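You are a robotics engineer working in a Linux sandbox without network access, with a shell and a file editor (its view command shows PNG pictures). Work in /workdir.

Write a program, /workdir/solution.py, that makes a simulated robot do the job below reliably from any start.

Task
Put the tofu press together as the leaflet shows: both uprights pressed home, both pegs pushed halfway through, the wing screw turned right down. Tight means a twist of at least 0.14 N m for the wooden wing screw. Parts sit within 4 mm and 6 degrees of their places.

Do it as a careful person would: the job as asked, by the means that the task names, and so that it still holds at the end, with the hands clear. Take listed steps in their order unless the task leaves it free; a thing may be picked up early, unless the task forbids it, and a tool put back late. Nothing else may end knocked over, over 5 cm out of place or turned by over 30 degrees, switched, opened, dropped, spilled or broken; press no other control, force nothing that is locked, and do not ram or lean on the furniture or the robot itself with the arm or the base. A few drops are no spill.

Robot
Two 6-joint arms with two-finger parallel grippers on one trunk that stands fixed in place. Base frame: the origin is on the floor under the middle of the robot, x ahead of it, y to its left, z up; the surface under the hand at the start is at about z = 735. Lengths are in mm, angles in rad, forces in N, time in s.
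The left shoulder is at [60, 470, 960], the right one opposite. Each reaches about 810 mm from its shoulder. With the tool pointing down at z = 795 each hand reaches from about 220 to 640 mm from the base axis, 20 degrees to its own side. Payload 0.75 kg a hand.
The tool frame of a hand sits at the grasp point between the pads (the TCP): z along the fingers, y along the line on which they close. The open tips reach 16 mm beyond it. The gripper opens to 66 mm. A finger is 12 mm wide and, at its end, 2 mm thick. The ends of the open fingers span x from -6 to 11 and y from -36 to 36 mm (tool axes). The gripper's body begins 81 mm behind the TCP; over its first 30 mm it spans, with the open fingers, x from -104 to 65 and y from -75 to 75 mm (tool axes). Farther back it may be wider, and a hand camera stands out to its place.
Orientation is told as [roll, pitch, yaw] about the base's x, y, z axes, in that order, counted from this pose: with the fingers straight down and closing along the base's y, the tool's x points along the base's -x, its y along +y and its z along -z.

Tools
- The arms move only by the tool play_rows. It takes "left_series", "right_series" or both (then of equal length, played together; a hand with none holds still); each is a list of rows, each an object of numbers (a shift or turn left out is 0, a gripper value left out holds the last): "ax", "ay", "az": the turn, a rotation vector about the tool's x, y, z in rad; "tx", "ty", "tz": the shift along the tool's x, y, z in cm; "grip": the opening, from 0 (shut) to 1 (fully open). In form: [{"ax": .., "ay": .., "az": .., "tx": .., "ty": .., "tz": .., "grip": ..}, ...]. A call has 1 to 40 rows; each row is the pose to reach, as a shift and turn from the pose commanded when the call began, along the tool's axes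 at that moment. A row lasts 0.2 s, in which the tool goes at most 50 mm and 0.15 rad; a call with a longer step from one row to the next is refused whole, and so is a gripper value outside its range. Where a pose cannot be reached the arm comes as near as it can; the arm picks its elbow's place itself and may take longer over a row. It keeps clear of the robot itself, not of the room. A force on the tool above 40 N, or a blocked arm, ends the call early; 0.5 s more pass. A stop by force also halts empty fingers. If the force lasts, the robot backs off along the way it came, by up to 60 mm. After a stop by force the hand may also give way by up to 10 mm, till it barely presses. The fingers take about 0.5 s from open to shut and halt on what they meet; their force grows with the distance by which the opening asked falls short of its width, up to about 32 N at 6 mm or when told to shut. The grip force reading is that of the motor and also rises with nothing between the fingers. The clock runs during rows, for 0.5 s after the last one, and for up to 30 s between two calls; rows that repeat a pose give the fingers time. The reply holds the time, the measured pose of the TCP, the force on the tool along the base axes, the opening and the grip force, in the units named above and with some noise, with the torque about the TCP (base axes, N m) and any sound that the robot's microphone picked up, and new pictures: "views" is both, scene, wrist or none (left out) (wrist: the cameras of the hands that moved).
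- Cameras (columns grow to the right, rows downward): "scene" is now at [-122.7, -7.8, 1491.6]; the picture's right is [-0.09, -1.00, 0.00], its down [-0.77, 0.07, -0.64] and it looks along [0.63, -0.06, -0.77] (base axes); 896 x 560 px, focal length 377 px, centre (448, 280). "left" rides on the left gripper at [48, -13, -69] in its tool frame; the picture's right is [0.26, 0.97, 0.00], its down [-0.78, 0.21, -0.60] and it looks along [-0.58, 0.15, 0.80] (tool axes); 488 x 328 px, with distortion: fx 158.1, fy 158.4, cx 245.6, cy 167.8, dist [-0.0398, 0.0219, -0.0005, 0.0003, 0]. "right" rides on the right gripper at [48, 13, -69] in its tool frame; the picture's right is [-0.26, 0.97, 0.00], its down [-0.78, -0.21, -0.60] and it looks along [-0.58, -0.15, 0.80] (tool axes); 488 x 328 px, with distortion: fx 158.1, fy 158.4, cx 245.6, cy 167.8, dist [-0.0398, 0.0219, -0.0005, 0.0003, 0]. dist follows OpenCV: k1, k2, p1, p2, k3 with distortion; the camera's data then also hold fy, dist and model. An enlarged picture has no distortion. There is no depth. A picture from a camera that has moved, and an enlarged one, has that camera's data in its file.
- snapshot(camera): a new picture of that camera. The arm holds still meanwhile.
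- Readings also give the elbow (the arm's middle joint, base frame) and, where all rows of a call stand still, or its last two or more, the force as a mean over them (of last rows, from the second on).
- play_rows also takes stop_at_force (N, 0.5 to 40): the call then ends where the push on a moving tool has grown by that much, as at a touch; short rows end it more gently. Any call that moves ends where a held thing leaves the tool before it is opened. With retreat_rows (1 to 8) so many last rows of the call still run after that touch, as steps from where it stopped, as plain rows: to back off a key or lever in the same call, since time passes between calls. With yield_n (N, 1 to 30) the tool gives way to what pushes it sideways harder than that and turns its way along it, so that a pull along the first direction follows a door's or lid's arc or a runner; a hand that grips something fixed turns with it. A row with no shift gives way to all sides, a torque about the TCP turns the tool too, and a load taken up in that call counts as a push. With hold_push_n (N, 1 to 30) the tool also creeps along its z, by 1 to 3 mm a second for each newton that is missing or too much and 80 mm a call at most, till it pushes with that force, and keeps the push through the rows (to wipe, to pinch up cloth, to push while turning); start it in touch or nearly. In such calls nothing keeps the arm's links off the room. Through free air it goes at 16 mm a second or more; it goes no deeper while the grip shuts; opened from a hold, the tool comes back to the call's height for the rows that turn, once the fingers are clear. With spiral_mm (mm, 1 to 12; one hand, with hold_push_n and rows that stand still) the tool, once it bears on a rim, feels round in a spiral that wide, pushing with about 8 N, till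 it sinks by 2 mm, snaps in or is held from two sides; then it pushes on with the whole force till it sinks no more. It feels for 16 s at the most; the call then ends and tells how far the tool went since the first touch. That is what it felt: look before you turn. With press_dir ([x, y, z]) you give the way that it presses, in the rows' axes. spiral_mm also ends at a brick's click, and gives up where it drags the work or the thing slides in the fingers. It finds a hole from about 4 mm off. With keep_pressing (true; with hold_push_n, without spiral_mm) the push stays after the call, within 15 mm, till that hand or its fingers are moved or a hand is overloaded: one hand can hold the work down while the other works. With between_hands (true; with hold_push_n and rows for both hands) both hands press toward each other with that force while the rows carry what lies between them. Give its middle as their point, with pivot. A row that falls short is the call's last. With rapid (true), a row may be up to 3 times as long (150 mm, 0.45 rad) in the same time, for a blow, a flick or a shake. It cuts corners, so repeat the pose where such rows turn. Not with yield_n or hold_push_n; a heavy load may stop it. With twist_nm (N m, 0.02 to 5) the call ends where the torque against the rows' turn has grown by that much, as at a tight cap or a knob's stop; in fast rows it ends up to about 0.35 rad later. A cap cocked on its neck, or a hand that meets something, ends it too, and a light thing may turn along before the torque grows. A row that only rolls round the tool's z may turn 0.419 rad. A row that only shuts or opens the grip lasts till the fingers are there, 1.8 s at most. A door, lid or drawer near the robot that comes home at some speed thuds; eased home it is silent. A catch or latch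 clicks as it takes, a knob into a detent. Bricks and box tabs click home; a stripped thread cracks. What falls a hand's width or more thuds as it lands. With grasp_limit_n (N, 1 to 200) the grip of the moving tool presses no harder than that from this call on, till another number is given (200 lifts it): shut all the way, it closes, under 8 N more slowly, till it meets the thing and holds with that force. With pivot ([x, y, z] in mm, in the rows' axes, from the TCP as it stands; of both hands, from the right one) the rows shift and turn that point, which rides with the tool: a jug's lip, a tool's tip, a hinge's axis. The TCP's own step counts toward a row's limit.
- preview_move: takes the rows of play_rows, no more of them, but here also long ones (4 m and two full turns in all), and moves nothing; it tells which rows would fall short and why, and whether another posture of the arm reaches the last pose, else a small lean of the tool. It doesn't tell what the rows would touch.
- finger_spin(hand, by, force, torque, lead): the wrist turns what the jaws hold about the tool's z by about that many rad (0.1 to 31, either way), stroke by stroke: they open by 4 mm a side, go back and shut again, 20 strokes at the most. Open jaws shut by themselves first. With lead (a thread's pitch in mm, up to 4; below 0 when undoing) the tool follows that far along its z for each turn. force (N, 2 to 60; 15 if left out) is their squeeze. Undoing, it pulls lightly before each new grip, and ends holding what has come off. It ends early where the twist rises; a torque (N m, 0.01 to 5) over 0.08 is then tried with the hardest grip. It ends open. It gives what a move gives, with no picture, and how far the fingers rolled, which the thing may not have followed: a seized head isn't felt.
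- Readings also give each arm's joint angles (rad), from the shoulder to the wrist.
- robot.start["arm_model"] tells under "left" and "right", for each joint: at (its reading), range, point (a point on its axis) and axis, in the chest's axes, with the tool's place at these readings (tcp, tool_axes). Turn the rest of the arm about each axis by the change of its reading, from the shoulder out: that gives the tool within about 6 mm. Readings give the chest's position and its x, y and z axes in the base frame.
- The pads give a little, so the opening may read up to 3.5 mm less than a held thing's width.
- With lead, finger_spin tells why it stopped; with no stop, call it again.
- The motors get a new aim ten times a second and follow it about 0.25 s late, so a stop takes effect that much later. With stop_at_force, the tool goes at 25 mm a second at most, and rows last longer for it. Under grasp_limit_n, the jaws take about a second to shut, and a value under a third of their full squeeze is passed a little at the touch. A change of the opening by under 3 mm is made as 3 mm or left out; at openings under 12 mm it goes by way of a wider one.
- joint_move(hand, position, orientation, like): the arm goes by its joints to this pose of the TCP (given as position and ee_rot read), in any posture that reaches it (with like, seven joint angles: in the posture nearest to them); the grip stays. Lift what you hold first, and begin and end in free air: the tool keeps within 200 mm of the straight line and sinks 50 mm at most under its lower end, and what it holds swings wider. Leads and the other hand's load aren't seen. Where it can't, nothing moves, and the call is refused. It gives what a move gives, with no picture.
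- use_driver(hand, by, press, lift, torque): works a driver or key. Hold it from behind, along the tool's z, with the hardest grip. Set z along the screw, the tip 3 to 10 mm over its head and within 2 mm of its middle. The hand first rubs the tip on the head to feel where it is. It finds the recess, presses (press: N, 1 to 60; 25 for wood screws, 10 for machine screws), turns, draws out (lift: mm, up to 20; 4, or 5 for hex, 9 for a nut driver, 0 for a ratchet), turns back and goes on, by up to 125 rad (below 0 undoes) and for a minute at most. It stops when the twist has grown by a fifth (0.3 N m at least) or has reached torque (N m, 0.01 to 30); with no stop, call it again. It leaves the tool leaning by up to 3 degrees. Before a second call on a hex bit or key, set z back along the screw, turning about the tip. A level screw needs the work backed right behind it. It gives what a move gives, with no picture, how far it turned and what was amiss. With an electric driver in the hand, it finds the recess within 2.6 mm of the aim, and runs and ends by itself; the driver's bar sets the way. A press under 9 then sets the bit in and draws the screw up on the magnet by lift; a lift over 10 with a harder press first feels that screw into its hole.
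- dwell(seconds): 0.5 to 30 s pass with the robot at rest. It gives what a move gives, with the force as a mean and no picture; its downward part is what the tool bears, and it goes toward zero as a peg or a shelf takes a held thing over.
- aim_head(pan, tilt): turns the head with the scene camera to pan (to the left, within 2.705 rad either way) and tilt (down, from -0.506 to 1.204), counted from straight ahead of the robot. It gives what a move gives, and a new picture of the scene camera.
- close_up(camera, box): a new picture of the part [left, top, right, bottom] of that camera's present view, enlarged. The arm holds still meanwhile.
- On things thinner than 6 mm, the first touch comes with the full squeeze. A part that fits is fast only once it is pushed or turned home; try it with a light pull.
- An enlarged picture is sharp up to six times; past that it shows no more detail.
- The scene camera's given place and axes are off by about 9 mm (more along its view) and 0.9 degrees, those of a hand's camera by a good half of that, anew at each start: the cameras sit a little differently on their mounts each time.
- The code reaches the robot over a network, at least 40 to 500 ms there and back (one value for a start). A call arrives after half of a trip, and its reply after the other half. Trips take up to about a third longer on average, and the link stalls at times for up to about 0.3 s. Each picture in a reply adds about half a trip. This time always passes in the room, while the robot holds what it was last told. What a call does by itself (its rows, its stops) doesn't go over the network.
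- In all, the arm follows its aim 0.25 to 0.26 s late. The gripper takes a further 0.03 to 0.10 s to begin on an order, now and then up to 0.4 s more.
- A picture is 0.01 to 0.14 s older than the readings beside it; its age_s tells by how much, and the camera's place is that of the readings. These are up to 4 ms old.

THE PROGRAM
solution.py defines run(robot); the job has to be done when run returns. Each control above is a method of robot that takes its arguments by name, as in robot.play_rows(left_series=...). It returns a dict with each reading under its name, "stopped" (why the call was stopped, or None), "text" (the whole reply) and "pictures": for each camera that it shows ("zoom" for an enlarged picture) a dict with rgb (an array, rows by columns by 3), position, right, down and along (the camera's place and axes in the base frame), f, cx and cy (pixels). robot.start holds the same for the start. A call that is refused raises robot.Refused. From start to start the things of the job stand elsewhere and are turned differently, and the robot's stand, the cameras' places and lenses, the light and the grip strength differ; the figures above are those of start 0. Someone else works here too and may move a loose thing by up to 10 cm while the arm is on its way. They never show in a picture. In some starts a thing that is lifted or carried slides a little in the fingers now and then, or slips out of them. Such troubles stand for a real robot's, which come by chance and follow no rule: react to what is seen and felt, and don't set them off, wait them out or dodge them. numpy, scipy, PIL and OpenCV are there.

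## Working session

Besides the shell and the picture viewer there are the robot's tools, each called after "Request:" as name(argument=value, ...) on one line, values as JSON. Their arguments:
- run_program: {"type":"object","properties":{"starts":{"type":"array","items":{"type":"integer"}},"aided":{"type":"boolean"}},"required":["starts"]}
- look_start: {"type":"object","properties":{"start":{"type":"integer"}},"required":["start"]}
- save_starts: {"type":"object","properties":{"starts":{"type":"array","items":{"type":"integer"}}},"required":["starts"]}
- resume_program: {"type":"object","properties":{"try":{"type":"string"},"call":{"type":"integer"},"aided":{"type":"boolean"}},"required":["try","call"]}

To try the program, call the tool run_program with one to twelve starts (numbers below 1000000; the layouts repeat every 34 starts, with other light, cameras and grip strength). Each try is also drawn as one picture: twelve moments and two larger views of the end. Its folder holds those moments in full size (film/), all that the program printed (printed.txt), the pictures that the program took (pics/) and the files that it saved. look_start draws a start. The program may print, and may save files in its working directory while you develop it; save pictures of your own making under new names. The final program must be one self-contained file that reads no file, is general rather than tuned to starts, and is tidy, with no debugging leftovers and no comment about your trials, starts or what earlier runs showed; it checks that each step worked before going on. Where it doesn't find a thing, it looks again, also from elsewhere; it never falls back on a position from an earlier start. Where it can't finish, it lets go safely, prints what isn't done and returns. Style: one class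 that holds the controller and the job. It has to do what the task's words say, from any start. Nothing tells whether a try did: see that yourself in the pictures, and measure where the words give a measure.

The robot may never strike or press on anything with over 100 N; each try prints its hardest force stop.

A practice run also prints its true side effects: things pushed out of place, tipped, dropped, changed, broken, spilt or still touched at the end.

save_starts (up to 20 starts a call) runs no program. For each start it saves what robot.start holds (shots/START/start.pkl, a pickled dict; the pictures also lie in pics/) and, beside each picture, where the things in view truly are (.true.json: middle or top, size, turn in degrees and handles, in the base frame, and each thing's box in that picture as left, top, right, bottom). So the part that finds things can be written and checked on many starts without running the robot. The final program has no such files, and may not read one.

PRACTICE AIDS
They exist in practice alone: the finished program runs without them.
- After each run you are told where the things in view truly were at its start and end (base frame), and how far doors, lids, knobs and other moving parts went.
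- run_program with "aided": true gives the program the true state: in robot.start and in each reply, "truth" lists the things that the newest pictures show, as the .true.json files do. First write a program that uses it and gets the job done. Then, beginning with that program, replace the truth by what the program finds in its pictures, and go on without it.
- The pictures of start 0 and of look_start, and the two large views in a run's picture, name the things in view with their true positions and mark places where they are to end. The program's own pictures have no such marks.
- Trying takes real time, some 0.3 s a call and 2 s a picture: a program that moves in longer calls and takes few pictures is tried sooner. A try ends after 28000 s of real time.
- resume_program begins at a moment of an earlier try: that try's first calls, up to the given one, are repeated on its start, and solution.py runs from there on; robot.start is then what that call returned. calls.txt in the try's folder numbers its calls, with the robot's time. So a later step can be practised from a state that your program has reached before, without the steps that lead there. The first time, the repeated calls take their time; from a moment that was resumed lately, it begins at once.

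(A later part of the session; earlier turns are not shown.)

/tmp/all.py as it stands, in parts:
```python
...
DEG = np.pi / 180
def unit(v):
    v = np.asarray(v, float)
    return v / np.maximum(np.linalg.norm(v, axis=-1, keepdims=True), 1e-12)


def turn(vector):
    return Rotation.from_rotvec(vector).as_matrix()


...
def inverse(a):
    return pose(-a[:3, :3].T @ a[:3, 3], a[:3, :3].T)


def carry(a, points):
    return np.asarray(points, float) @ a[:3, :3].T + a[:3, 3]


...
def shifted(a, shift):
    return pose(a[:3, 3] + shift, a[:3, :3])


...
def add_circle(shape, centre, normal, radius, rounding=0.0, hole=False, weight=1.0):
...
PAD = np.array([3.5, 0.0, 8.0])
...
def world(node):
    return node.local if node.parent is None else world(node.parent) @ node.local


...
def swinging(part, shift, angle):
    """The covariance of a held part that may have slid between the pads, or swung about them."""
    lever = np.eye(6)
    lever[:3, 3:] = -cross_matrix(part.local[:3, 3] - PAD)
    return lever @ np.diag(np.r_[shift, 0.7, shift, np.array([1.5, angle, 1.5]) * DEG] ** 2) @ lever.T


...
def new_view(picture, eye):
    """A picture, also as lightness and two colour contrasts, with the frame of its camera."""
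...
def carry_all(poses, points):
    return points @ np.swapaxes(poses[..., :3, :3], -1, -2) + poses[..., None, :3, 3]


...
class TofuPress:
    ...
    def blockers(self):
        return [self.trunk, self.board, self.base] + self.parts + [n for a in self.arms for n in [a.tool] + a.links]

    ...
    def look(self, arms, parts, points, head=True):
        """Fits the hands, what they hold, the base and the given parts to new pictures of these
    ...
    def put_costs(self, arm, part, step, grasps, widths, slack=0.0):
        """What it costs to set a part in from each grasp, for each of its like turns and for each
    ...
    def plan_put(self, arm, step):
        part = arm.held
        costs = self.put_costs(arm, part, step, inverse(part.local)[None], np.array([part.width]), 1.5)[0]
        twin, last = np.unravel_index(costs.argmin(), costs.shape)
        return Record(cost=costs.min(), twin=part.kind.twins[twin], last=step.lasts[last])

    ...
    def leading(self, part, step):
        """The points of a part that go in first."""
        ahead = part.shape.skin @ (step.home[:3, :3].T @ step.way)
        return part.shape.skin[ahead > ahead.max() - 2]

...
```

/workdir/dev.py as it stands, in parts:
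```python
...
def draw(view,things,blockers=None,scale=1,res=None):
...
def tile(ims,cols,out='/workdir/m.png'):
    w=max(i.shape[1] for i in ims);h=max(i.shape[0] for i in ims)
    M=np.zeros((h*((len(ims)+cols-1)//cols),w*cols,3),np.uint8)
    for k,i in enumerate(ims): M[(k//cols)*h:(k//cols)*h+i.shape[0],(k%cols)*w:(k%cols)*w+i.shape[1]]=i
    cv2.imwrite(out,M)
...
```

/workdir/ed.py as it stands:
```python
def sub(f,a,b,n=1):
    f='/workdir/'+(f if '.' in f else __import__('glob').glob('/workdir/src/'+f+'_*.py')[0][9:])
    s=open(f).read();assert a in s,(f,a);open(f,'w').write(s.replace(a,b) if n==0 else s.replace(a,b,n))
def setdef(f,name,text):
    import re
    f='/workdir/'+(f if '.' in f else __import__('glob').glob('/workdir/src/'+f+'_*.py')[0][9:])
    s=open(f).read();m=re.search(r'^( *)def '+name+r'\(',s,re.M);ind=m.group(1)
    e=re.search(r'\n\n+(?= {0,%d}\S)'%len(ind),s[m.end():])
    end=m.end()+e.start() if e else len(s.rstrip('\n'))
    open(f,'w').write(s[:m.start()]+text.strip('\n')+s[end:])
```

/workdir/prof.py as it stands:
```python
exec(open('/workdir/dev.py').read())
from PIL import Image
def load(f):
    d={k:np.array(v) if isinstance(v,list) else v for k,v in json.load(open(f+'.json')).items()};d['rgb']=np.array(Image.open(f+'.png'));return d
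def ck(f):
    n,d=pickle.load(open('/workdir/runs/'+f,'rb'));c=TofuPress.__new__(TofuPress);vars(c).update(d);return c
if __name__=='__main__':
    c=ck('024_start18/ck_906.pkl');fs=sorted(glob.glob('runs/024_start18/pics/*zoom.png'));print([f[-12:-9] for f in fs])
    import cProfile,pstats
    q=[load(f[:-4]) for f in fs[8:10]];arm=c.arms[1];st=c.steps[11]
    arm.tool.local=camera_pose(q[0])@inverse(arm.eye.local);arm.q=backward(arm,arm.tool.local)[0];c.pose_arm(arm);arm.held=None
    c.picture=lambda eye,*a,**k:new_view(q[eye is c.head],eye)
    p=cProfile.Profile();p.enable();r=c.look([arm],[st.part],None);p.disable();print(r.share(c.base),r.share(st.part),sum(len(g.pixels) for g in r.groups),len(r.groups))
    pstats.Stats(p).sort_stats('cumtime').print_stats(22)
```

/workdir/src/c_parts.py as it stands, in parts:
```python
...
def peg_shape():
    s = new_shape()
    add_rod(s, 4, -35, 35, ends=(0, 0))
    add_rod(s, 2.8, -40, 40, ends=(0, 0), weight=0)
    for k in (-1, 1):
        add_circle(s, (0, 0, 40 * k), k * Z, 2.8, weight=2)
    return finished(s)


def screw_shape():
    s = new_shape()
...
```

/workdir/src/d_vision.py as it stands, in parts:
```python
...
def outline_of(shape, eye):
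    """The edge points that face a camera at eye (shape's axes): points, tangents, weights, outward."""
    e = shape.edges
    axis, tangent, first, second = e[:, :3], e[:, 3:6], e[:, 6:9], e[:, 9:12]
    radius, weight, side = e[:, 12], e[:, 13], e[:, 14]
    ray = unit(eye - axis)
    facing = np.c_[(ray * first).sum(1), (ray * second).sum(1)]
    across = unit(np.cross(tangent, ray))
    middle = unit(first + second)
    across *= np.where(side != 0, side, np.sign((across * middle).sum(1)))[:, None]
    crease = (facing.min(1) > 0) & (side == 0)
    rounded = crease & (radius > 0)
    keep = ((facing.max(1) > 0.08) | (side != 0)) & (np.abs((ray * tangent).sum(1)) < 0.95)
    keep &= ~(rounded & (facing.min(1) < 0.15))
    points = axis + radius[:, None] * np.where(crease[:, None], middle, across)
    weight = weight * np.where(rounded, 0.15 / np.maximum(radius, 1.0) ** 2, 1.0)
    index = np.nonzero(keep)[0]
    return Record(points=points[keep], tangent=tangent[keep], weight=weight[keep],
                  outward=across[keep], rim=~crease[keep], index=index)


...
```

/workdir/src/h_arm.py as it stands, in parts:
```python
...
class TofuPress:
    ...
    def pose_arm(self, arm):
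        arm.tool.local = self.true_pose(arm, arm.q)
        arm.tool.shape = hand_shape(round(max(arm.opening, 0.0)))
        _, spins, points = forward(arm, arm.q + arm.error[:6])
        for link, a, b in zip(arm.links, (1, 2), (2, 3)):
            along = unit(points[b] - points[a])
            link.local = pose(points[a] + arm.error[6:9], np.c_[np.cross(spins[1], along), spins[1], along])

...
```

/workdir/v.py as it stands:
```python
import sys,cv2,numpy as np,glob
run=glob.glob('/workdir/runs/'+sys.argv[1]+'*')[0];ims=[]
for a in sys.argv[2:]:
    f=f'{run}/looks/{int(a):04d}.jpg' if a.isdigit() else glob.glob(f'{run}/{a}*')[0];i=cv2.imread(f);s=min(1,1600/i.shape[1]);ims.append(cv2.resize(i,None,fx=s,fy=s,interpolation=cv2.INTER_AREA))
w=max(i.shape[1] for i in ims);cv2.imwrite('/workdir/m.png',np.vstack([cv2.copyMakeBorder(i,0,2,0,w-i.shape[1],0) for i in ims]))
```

```bash
cd /workdir; sed -n '/## left peg/,/ck 803/p' runs/029_start109/printed.txt | cut -c1-150 | head -32; ls runs/029_start109/looks | awk -F. '$1>615 && $1<810' | tr '\n' ' '; python3 v.py 029_start109 643 658 793
```

```text
## left peg
  plan peg right cost 9.0 direct False w8.0 pad [0. 0. 9.] tilt 10 (3.4s)
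  plan peg right cost 9.1 direct False w8.0 pad [0. 0. 9.] tilt 10 (2.8s)
  look 594 all 0.90 base 0.98 0.0/0.0 | tool 0.6/0.1 | peg 0.2/0.3 0.92
  look 597 all 0.90 base 0.98 0.0/0.0 | tool 0.2/0.1 | peg 0.1/0.2 0.91
  grasp 600 right w8.0 gap 7.3 F31.2 tilt 10
  look 603 all 0.90 base 0.97 0.0/0.0 | tool 0.4/0.0 | peg 0.5/0.7 0.94
  meet cost 9.1 w8.0 pad [  0.   0. -34.] at [445.7  64.3 857.5] (2.7s)
  look 609 all 0.86 base 0.96 0.1/0.0 | tool 0.4/0.2 | tool 0.4/0.3 | peg 0.2/0.5 0.89
  look 613 all 0.86 base 0.96 0.0/0.0 | tool 0.3/0.2 | tool 0.2/0.1 | peg 0.1/0.5 0.92
  grasp 615 left w8.0 gap 7.3 F31.6 tilt 79
== ck 619 fetched t=1109.5 real=2443
  look 623 all 0.89 base 0.95 0.0/0.0 | tool 1.1/0.2 | upright 0.0/0.0 0.97 | peg 1.8/2.5 0.98
  settle 625 x2 False tol 0.6 miss 2.5
  look 627 all 0.88 base 0.95 0.0/0.0 | tool 0.2/0.0 | upright 0.0/0.0 0.95 | peg 0.2/0.0 0.98
  feed 641 54.8/0.5 52.5/0.7 52.4/1.6 52.0/2.1 50.5/2.7 50.4/2.5 50.2/2.6 49.4/3.0 49.3/2.9 48.7/3.1 48.5/2.9 48.3/2.8 48.1/2.9 47.7/2.9 F [-4.5  1.  
  look 643 all 0.87 base 0.96 2.0/0.9 | tool 0.4/0.0 | upright 0.0/0.0 0.36 | peg 0.2/0.1 0.96
  feed 656 54.7/0.7 51.3/0.7 51.1/1.8 50.4/1.9 50.3/2.1 50.2/2.3 49.4/2.3 49.3/2.2 49.3/2.3 48.9/2.4 48.6/2.6 F [-4.   1.   2.3]
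  look 658 all 0.88 base 0.96 2.0/0.5 | tool 0.2/0.0 | upright 0.0/0.1 0.99 | peg 0.2/0.1 0.97
  feed 666 55.3/1.0 52.4/0.2 51.8/1.1 51.6/1.6 51.4/1.7 51.1/3.0 51.0/4.7 F [-7.3  4.2  1.2]
  look 668 all 0.90 base 0.96 1.3/0.2 | tool 0.3/0.0 | upright 0.1/0.1 0.97 | peg 0.4/0.4 0.97
  settle 674 x5 True tol 0.6 miss 0.8
  feed 682 54.7/1.4 52.6/2.6 52.6/3.0 52.3/3.3 51.2/4.2 51.3/4.2 51.1/4.7 50.7/5.1 50.4/6.0 F [-7.   5.1  3.1]
  look 684 all 0.90 base 0.95 1.6/0.4 | tool 0.0/0.0 | upright 0.1/0.1 0.98 | peg 0.4/0.6 0.95
  settle 689 x4 True tol 0.6 miss 0.2
  feed 704 55.1/0.8 52.8/1.8 52.5/2.3 52.4/3.0 51.2/3.9 51.0/3.8 50.2/3.3 50.0/3.2 49.7/3.4 48.6/3.8 48.4/3.7 47.6/3.5 47.4/3.7 47.2/3.9 47.2/3.5 47.2
  look 706 all 0.89 base 0.97 2.5/1.0 | tool 0.2/0.0 | upright 0.1/0.1 1.00 | peg 0.4/0.1 0.94
  settle 710 x3 True tol 0.6 miss 0.5
  feed 719 55.3/0.7 52.5/1.5 51.8/0.2 51.7/1.0 51.5/2.1 50.5/2.5 50.1/2.5 49.7/2.7 49.2/2.8 48.8/2.5 F [-9.3  9.4  2.8]
  look 721 all 0.90 base 0.97 2.7/0.7 | tool 0.2/0.0 | upright 0.0/0.1 0.95 | peg 0.4/0.3 0.95
  feed 734 55.1/1.2 53.0/2.2 52.6/2.8 52.1/3.7 51.2/4.7 51.0/5.3 50.4/5.9 50.4/6.1 50.2/6.3 49.9/6.6 49.4/7.1 F [-7.9  7.3  2.7]
  look 736 all 0.89 base 0.96 2.5/0.7 | tool 0.2/0.0 | upright 0.1/0.2 0.99 | peg 1.0/0.7 0.88
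0623.jpg 0627.jpg 0643.jpg 0658.jpg 0668.jpg 0684.jpg 0706.jpg 0721.jpg 0736.jpg 0753.jpg 0770.jpg 0775.jpg 0778.jpg 0782.jpg 0793.jpg 0798.jpg 0803.jpg 0806.jpg 0807.jpg 
```

View /workdir/m.png

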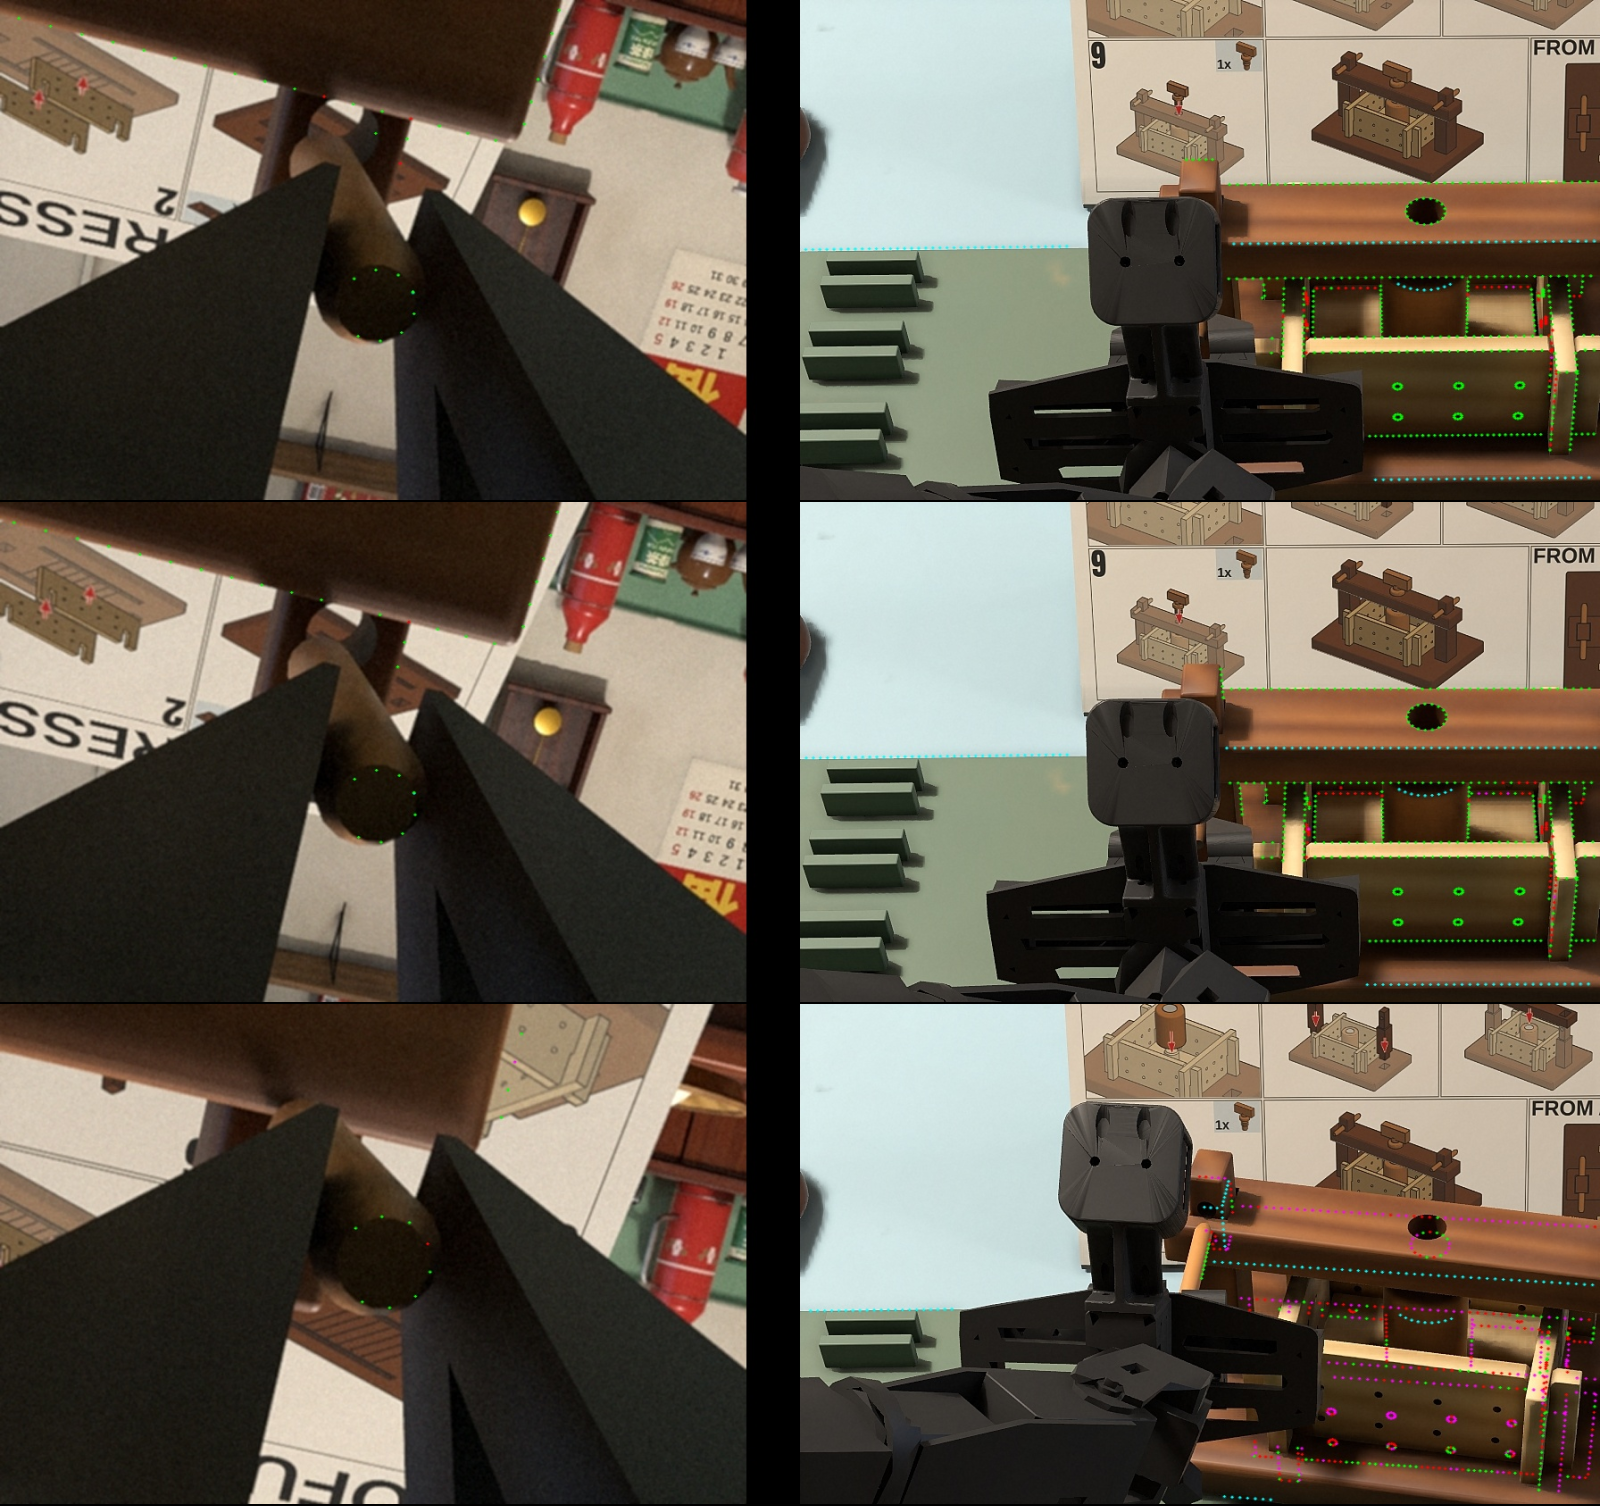

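```bash
cd /workdir; sed -n '/ck 770/,/ck 807/p' runs/029_start109/printed.txt | cut -c1-150;  sed -n '/ck 862/,/ck 1025/p' runs/029_start109/printed.txt | cut -c1-150 | head -50; ls runs/029_start109/pics | grep png | awk -F_ '$1>=0' | wc -l; python3 - <<'E'
import json,glob
for f in sorted(glob.glob('/workdir/runs/029_start109/pics/*zoom.json'))[:3]: print(f,json.load(open(f)))
E
sed -n '620,628p' runs/029_start109/calls.txt
```

```text
== ck 770 trouble t=1331.5 real=2882
  best_match 773 peg 0.93
  best_match 775 base 0.93
== ck 775 fetched t=1335.4 real=2897
  look 778 all 0.87 base 0.94 0.2/0.0 | tool 0.3/0.0 | upright 0.1/0.1 0.88 | peg 0.3/0.3 0.97
  settle 780 x2 False tol 0.6 miss 4.9
  look 782 all 0.69 base 0.92 0.9/0.1 | tool 0.5/0.1 | upright 0.1/0.0 0.68 | peg 0.5/0.6 0.89
  settle 788 x6 True tol 0.6 miss 1.1
  feed 791 54.6/1.1 51.2/1.3 47.9/1.7 43.6/2.2 F [-11.6   9.2   3.4]
  look 793 all 0.32 base 0.46 0.0/0.0 | tool 0.0/0.0 | upright 0.0/0.0 0.38 | peg 0.0/0.0 0.95
  feed 796 43.6/2.2 31.4/3.7 16.7/7.7 -2.8/16.6 F [-10.   10.1   4.6]
  look 798 all 0.33 base 0.46 0.0/0.0 | tool 0.0/0.0 | upright 0.0/0.0 0.42 | peg 0.0/0.0 0.88
 held left peg: out -2.8 lag -2.6 aside 16.6 askew 2.1
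  look 803 all 0.84 base 0.95 26.8/10.6 | peg 15.4/0.5 0.40 | upright 0.4/0.7 0.97
left peg: the peg is not where it should be
== ck 803 trouble t=1382.0 real=3021
  best_match 805 base 0.92
  best_match 806 peg 0.48
  look 807 all 0.85 base 0.96 0.2/0.1 | peg 0.6/1.0 0.44 | upright 0.1/0.2 0.98
 PUSH left peg: out -11.3 lag -11.3 aside 0.5 askew 1.0
left peg: the left peg is out of reach
== ck 807 trouble t=1382.0 real=3033
346
/workdir/runs/029_start109/pics/005_zoom.json {'position': [-120.4, -0.0, 1494.3], 'right': [-0.0011, -1.0, 0.0], 'down': [-0.7516, 0.0008, -0.6596], 'along': [0.6596, -0.0007, -0.7516], 'f': 1226.4, 'cx': 785.3, 'cy': 289.5, 'age_s': 0.027}
/workdir/runs/029_start109/pics/006_zoom.json {'position': [-120.4, -0.0, 1494.3], 'right': [-0.0011, -1.0, 0.0], 'down': [-0.7516, 0.0008, -0.6596], 'along': [0.6596, -0.0007, -0.7516], 'f': 1227.1, 'cx': 89.9, 'cy': 289.6, 'age_s': 0.033}
/workdir/runs/029_start109/pics/007_zoom.json {'position': [-120.4, -0.0, 1494.3], 'right': [-0.0011, -1.0, 0.0], 'down': [-0.7516, 0.0008, -0.6596], 'along': [0.6596, -0.0007, -0.7516], 'f': 2213.1, 'cx': 433.0, 'cy': 414.0, 'age_s': 0.042}
620 1118.3 s play_rows
621 1122.4 s play_rows
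622 1122.6 s close_up
623 1123.0 s close_up
624 1125.9 s play_rows
625 1127.6 s play_rows
626 1127.8 s close_up
627 1128.1 s close_up
628 1130.5 s play_rows
```

```bash
cd /workdir; grep -l "left the tool\|has slipped" runs/*/printed.txt; cat > /tmp/e4.py <<'E'
from ed import *
sub('d','''    keep = ((facing.max(1) > 0.08) | (side != 0)) & (np.abs((ray * tangent).sum(1)) < 0.95)
''','''    slant = np.linalg.norm(np.cross(ray, tangent), axis=1)
    keep = ((facing.max(1) > 0.08) | (side != 0)) & (slant > np.where(side != 0, 0.07, 0.2))
''')
sub('d','''1.0) ** 2, 1.0)
''','''1.0) ** 2, 1.0) * np.minimum(slant / 0.25, 1)
''')
E
PYTHONPATH=. python3 /tmp/e4.py
cat > rp.py <<'E'
exec(open('/workdir/prof.py').read().split("if __name__")[0])
def pics(run):
    L=[l.split() for l in open(f'/workdir/runs/{run}/calls.txt') if l[0].isdigit()];ns=[int(l[0]) for l in L if l[-1]=='close_up']
    fs=sorted(glob.glob(f'/workdir/runs/{run}/pics/*zoom.png'),key=lambda f:int(f.split('/')[-1].split('_')[0]))
    print(len(ns),len(fs));return dict(zip(ns,[f[:-4] for f in fs]))
def at(c,log,n):
    for m,side,q0,t,q,*_ in log:
        if m<=n: a=c.arms[side=='right'];a.q=q
    for a in c.arms: c.pose_arm(a)
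def feedpics(c,P,ns):
    it=iter(ns);c.picture=lambda eye,*a,**k:new_view(load(P[next(it)]),eye)
E
cat > w4.py <<'E'
exec(open('/workdir/rp.py').read())
R='029_start109';P=pics(R);log=ck(R+'/ck_803.pkl').log
c=ck(R+'/ck_619.pkl');st=c.steps[9];arm=c.arms[0];part=arm.held;part.home=st.home@c.plan_put(arm,st).twin;ims=[]
part.doubt=part.doubt+swinging(part,1,1.5)
for n in (623,627,643,658):
    at(c,log,n);feedpics(c,P,(n-1,n));b=part.local.copy();tip=lambda:carry(inverse(c.base.local),carry(world(part),c.leading(part,st).mean(0)))
    t0=tip();r=c.look([arm],[part,st.mates[0][0].part],None);print(n,r.share(part),r.seen(part),t0,tip(),np.sqrt(np.diag(part.doubt))*[1,1,1,57,57,57])
    ims.append(draw(r.views[0],[c.base]+c.parts,c.blockers(),1.5))
tile(ims,2)
E
python3 w4.py
```

```text
runs/029_start106/printed.txt
342 342
623 0.8131099018248111 34.73451274112574 [-33.07 110.63 104.05] [-33.23 109.59 101.57] [0.78 0.37 1.32 0.8  0.36 2.07]
627 0.9110659043826502 32.17502238236054 [-18.75 108.14 104.09] [-18.91 107.73 104.21] [0.8  0.35 1.34 0.78 0.43 2.12]
643 0.9385031138616333 27.224534463220962 [ -7.32 102.67 105.15] [ -7.79 102.54 105.55] [0.83 0.41 1.37 0.85 0.53 2.17]
658 0.9090568877973527 26.461478565053945 [ -4.84 102.28 104.97] [ -5.3  102.1  105.45] [0.87 0.46 1.4  0.91 0.62 2.22]
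```

View /workdir/m.png

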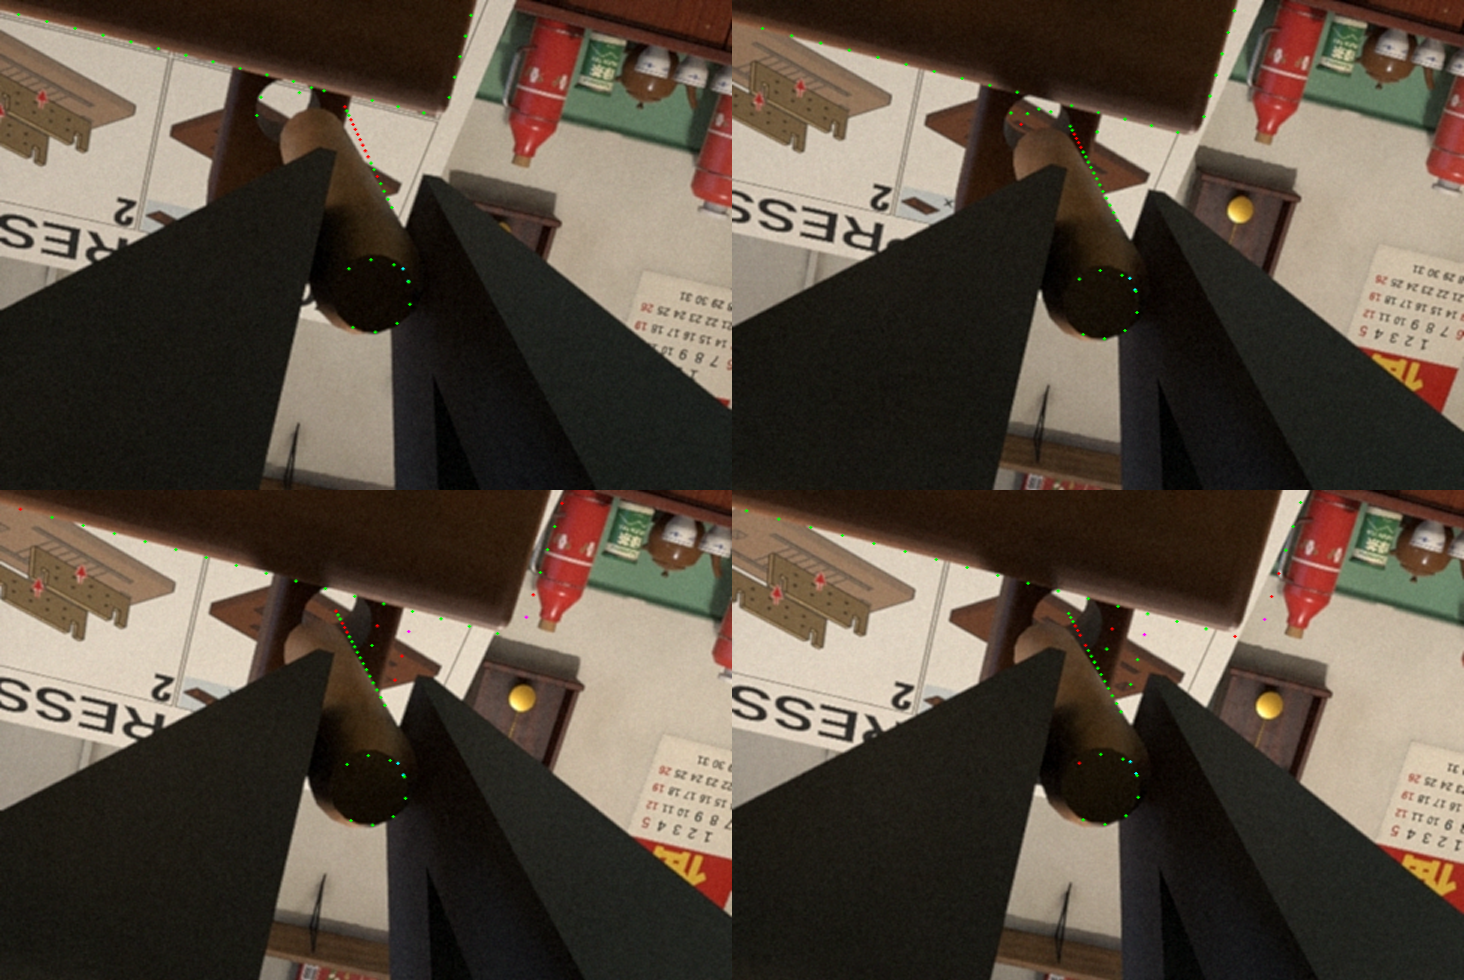

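```bash
cd /workdir; cat > /tmp/e5.py <<'E'
from ed import *
sub('d','''    keep = ((facing.max(1) > 0.08) | (side != 0)) & (slant > np.where(side != 0, 0.07, 0.2))
''','''    keep = ((facing.max(1) > 0.08) | (side != 0)) & (slant > np.where(side != 0, 0.07, 0.3))
''')
sub('c','''        add_circle(s, (0, 0, 40 * k), k * Z, 2.8, weight=2)
''','''        add_circle(s, (0, 0, 40 * k), k * Z, 2.8, weight=2)
        for out in turn(np.arange(16)[:, None] * np.pi / 8 * Z) @ X:
            s.edges.append(np.r_[2 * out + 35 * k * Z, np.cross(Z, out), unit(out - 0.15 * k * Z),
                                 unit(out + 0.24 * k * Z), 2, 2, 0])
''')
E
PYTHONPATH=. python3 /tmp/e5.py
sed -i 's/^part.doubt=part.doubt+swinging(part,1,1.5)/part.shape=peg_shape();part.doubt=part.doubt+swinging(part,1,1.5)/; s/    at(c,log,n);/    c.base.doubt=c.base.doubt+sliding(2)*(n>630);at(c,log,n);/' w4.py; python3 w4.py
cat > w5.py <<'E'
exec(open('/workdir/rp.py').read())
R='029_start109'
c=ck(R+'/ck_619.pkl');arm=c.arms[0];part=arm.held;k=part.kind;b0=c.base.local.copy()
eye=carry_all(k.grasps,np.array([[48,0,-69.]]))[:,0];th=np.arccos(np.abs(unit(eye)[:,2]))/DEG;pads=carry_all(k.grasps,PAD[None])[:,0]
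for dx,dy in ((0,0),(0,-50),(0,50),(-50,0),(-100,0)):
  c.base.local=shifted(b0,(dx,dy,0));c.board.local=c.base.local.copy()
  for st in c.steps[9:11]:
    for a in c.arms:
        C=c.put_costs(a,part,st,k.grasps,k.widths).min(1);v=C.min(1)+k.costs;o=''
        for lo,hi in ((0,15),(15,22),(22,30),(30,45),(45,90)):
            s=np.nonzero((th>=lo)&(th<hi))[0];i=s[v[s].argmin()];o+=f' | {v[i]:4.1f} z{pads[i,2]:3.0f} l{C[i].argmin()} a{np.arccos(abs(k.grasps[i][2,2]))/DEG:2.0f}' if np.isfinite(v[i]) else ' |      -         '
        print(dx,dy,st.name[:5],a.side[0],o)
E
python3 w5.py
```

```text
342 342
623 0.7662018464083945 50.51773040588367 [-33.07 110.63 104.05] [-33.21 109.79 101.98] [0.77 0.34 1.32 0.76 0.36 2.06]
627 0.832388989424445 50.30350902560659 [-18.75 108.34 104.49] [-18.91 107.69 103.87] [0.78 0.34 1.34 0.75 0.38 2.12]
643 0.8957300061571611 39.364657207950124 [ -7.32 102.62 104.81] [-12.29 103.18 104.74] [0.79 0.33 1.36 0.76 0.44 2.17]
658 0.8551845244815088 35.408197931298 [ -9.34 102.96 104.16] [-12.12 103.24 104.13] [0.81 0.33 1.39 0.78 0.5  2.22]
0 0 left  l  |  1.9 z-34 l0 a20 |  2.1 z-34 l0 a60 |  1.9 z-34 l0 a10 |  1.9 z-34 l0 a20 |  2.0 z-34 l0 a70
0 0 left  r  |  3.4 z-34 l0 a40 |  4.3 z-34 l0 a60 |  4.0 z-34 l0 a70 |  3.7 z-34 l0 a30 |  3.4 z-34 l0 a40
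0 0 right l  | 15.0 z-34 l1 a50 |      -          |      -          |      -          | 15.2 z-34 l1 a50
0 0 right r  |  1.8 z-34 l0 a20 |  1.9 z-34 l0 a 0 |  1.8 z-34 l0 a10 |  1.8 z-34 l0 a20 |  1.9 z-34 l0 a70
0 -50 left  l  |  2.1 z-34 l0 a20 |  2.3 z-34 l0 a60 |  2.3 z-34 l0 a10 |  2.2 z-34 l0 a20 |  2.1 z-34 l0 a70
0 -50 left  r  |  2.7 z-34 l0 a30 |  3.1 z-34 l0 a60 |  2.9 z-34 l0 a70 |  2.7 z-34 l0 a30 |  2.9 z-34 l0 a70
0 -50 right l  |      -          |      -          |      -          |      -          |      -         
0 -50 right r  |  1.7 z-34 l0 a20 |  1.8 z-34 l0 a 0 |  1.7 z-34 l0 a10 |  1.7 z-34 l0 a20 |  1.9 z-34 l0 a70
0 50 left  l  |  1.7 z-34 l0 a20 |  1.9 z-34 l0 a 0 |  1.8 z-34 l0 a10 |  1.7 z-34 l0 a20 |  1.9 z-34 l0 a70
0 50 left  r  | 12.1 z-30 l1 a40 | 12.2 z-34 l1 a60 | 12.0 z-30 l1 a60 |      -          | 11.9 z-30 l1 a60
0 50 right l  |  3.9 z-34 l0 a40 |  4.8 z-34 l0 a60 |  4.8 z-34 l0 a70 |  5.3 z-34 l0 a30 |  4.0 z-34 l0 a40
0 50 right r  |  1.9 z-34 l0 a20 |  2.1 z-34 l0 a 0 |  1.9 z-34 l0 a10 |  1.9 z-34 l0 a20 |  2.0 z-34 l0 a70
-50 0 left  l  |  1.7 z-34 l0 a20 |  1.9 z-34 l0 a 0 |  1.7 z-34 l0 a10 |  1.7 z-34 l0 a20 |  1.8 z-34 l0 a40
-50 0 left  r  |  2.7 z-34 l0 a40 |  3.3 z-34 l0 a60 |  3.0 z-34 l0 a70 |  2.8 z-34 l0 a30 |  2.7 z-34 l0 a40
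-50 0 right l  |  4.5 z-34 l0 a50 |  6.9 z-34 l0 a60 | 10.7 z-30 l1 a60 | 11.1 z-30 l1 a80 |  4.5 z-34 l0 a50
-50 0 right r  |  1.6 z-34 l0 a20 |  1.8 z-34 l0 a 0 |  1.7 z-34 l0 a10 |  1.6 z-34 l0 a20 |  1.8 z-34 l0 a70
-100 0 left  l  |  1.6 z-34 l0 a20 |  1.9 z-34 l0 a60 |  1.9 z-34 l0 a70 |  1.6 z-34 l0 a20 |  1.7 z-34 l0 a40
-100 0 left  r  |  2.4 z-34 l0 a40 |  2.6 z-34 l0 a60 |  2.6 z-34 l0 a70 |  2.4 z-34 l0 a30 |  2.3 z-34 l0 a40
-100 0 right l  |  3.1 z-34 l0 a50 |  3.7 z-34 l0 a60 |  3.4 z-34 l0 a70 |  4.2 z-34 l0 a30 |  3.0 z-34 l0 a50
-100 0 right r  |  1.6 z-34 l0 a20 |  1.9 z-34 l0 a60 |  1.8 z-34 l0 a70 |  1.6 z-34 l0 a20 |  1.7 z-34 l0 a70
```

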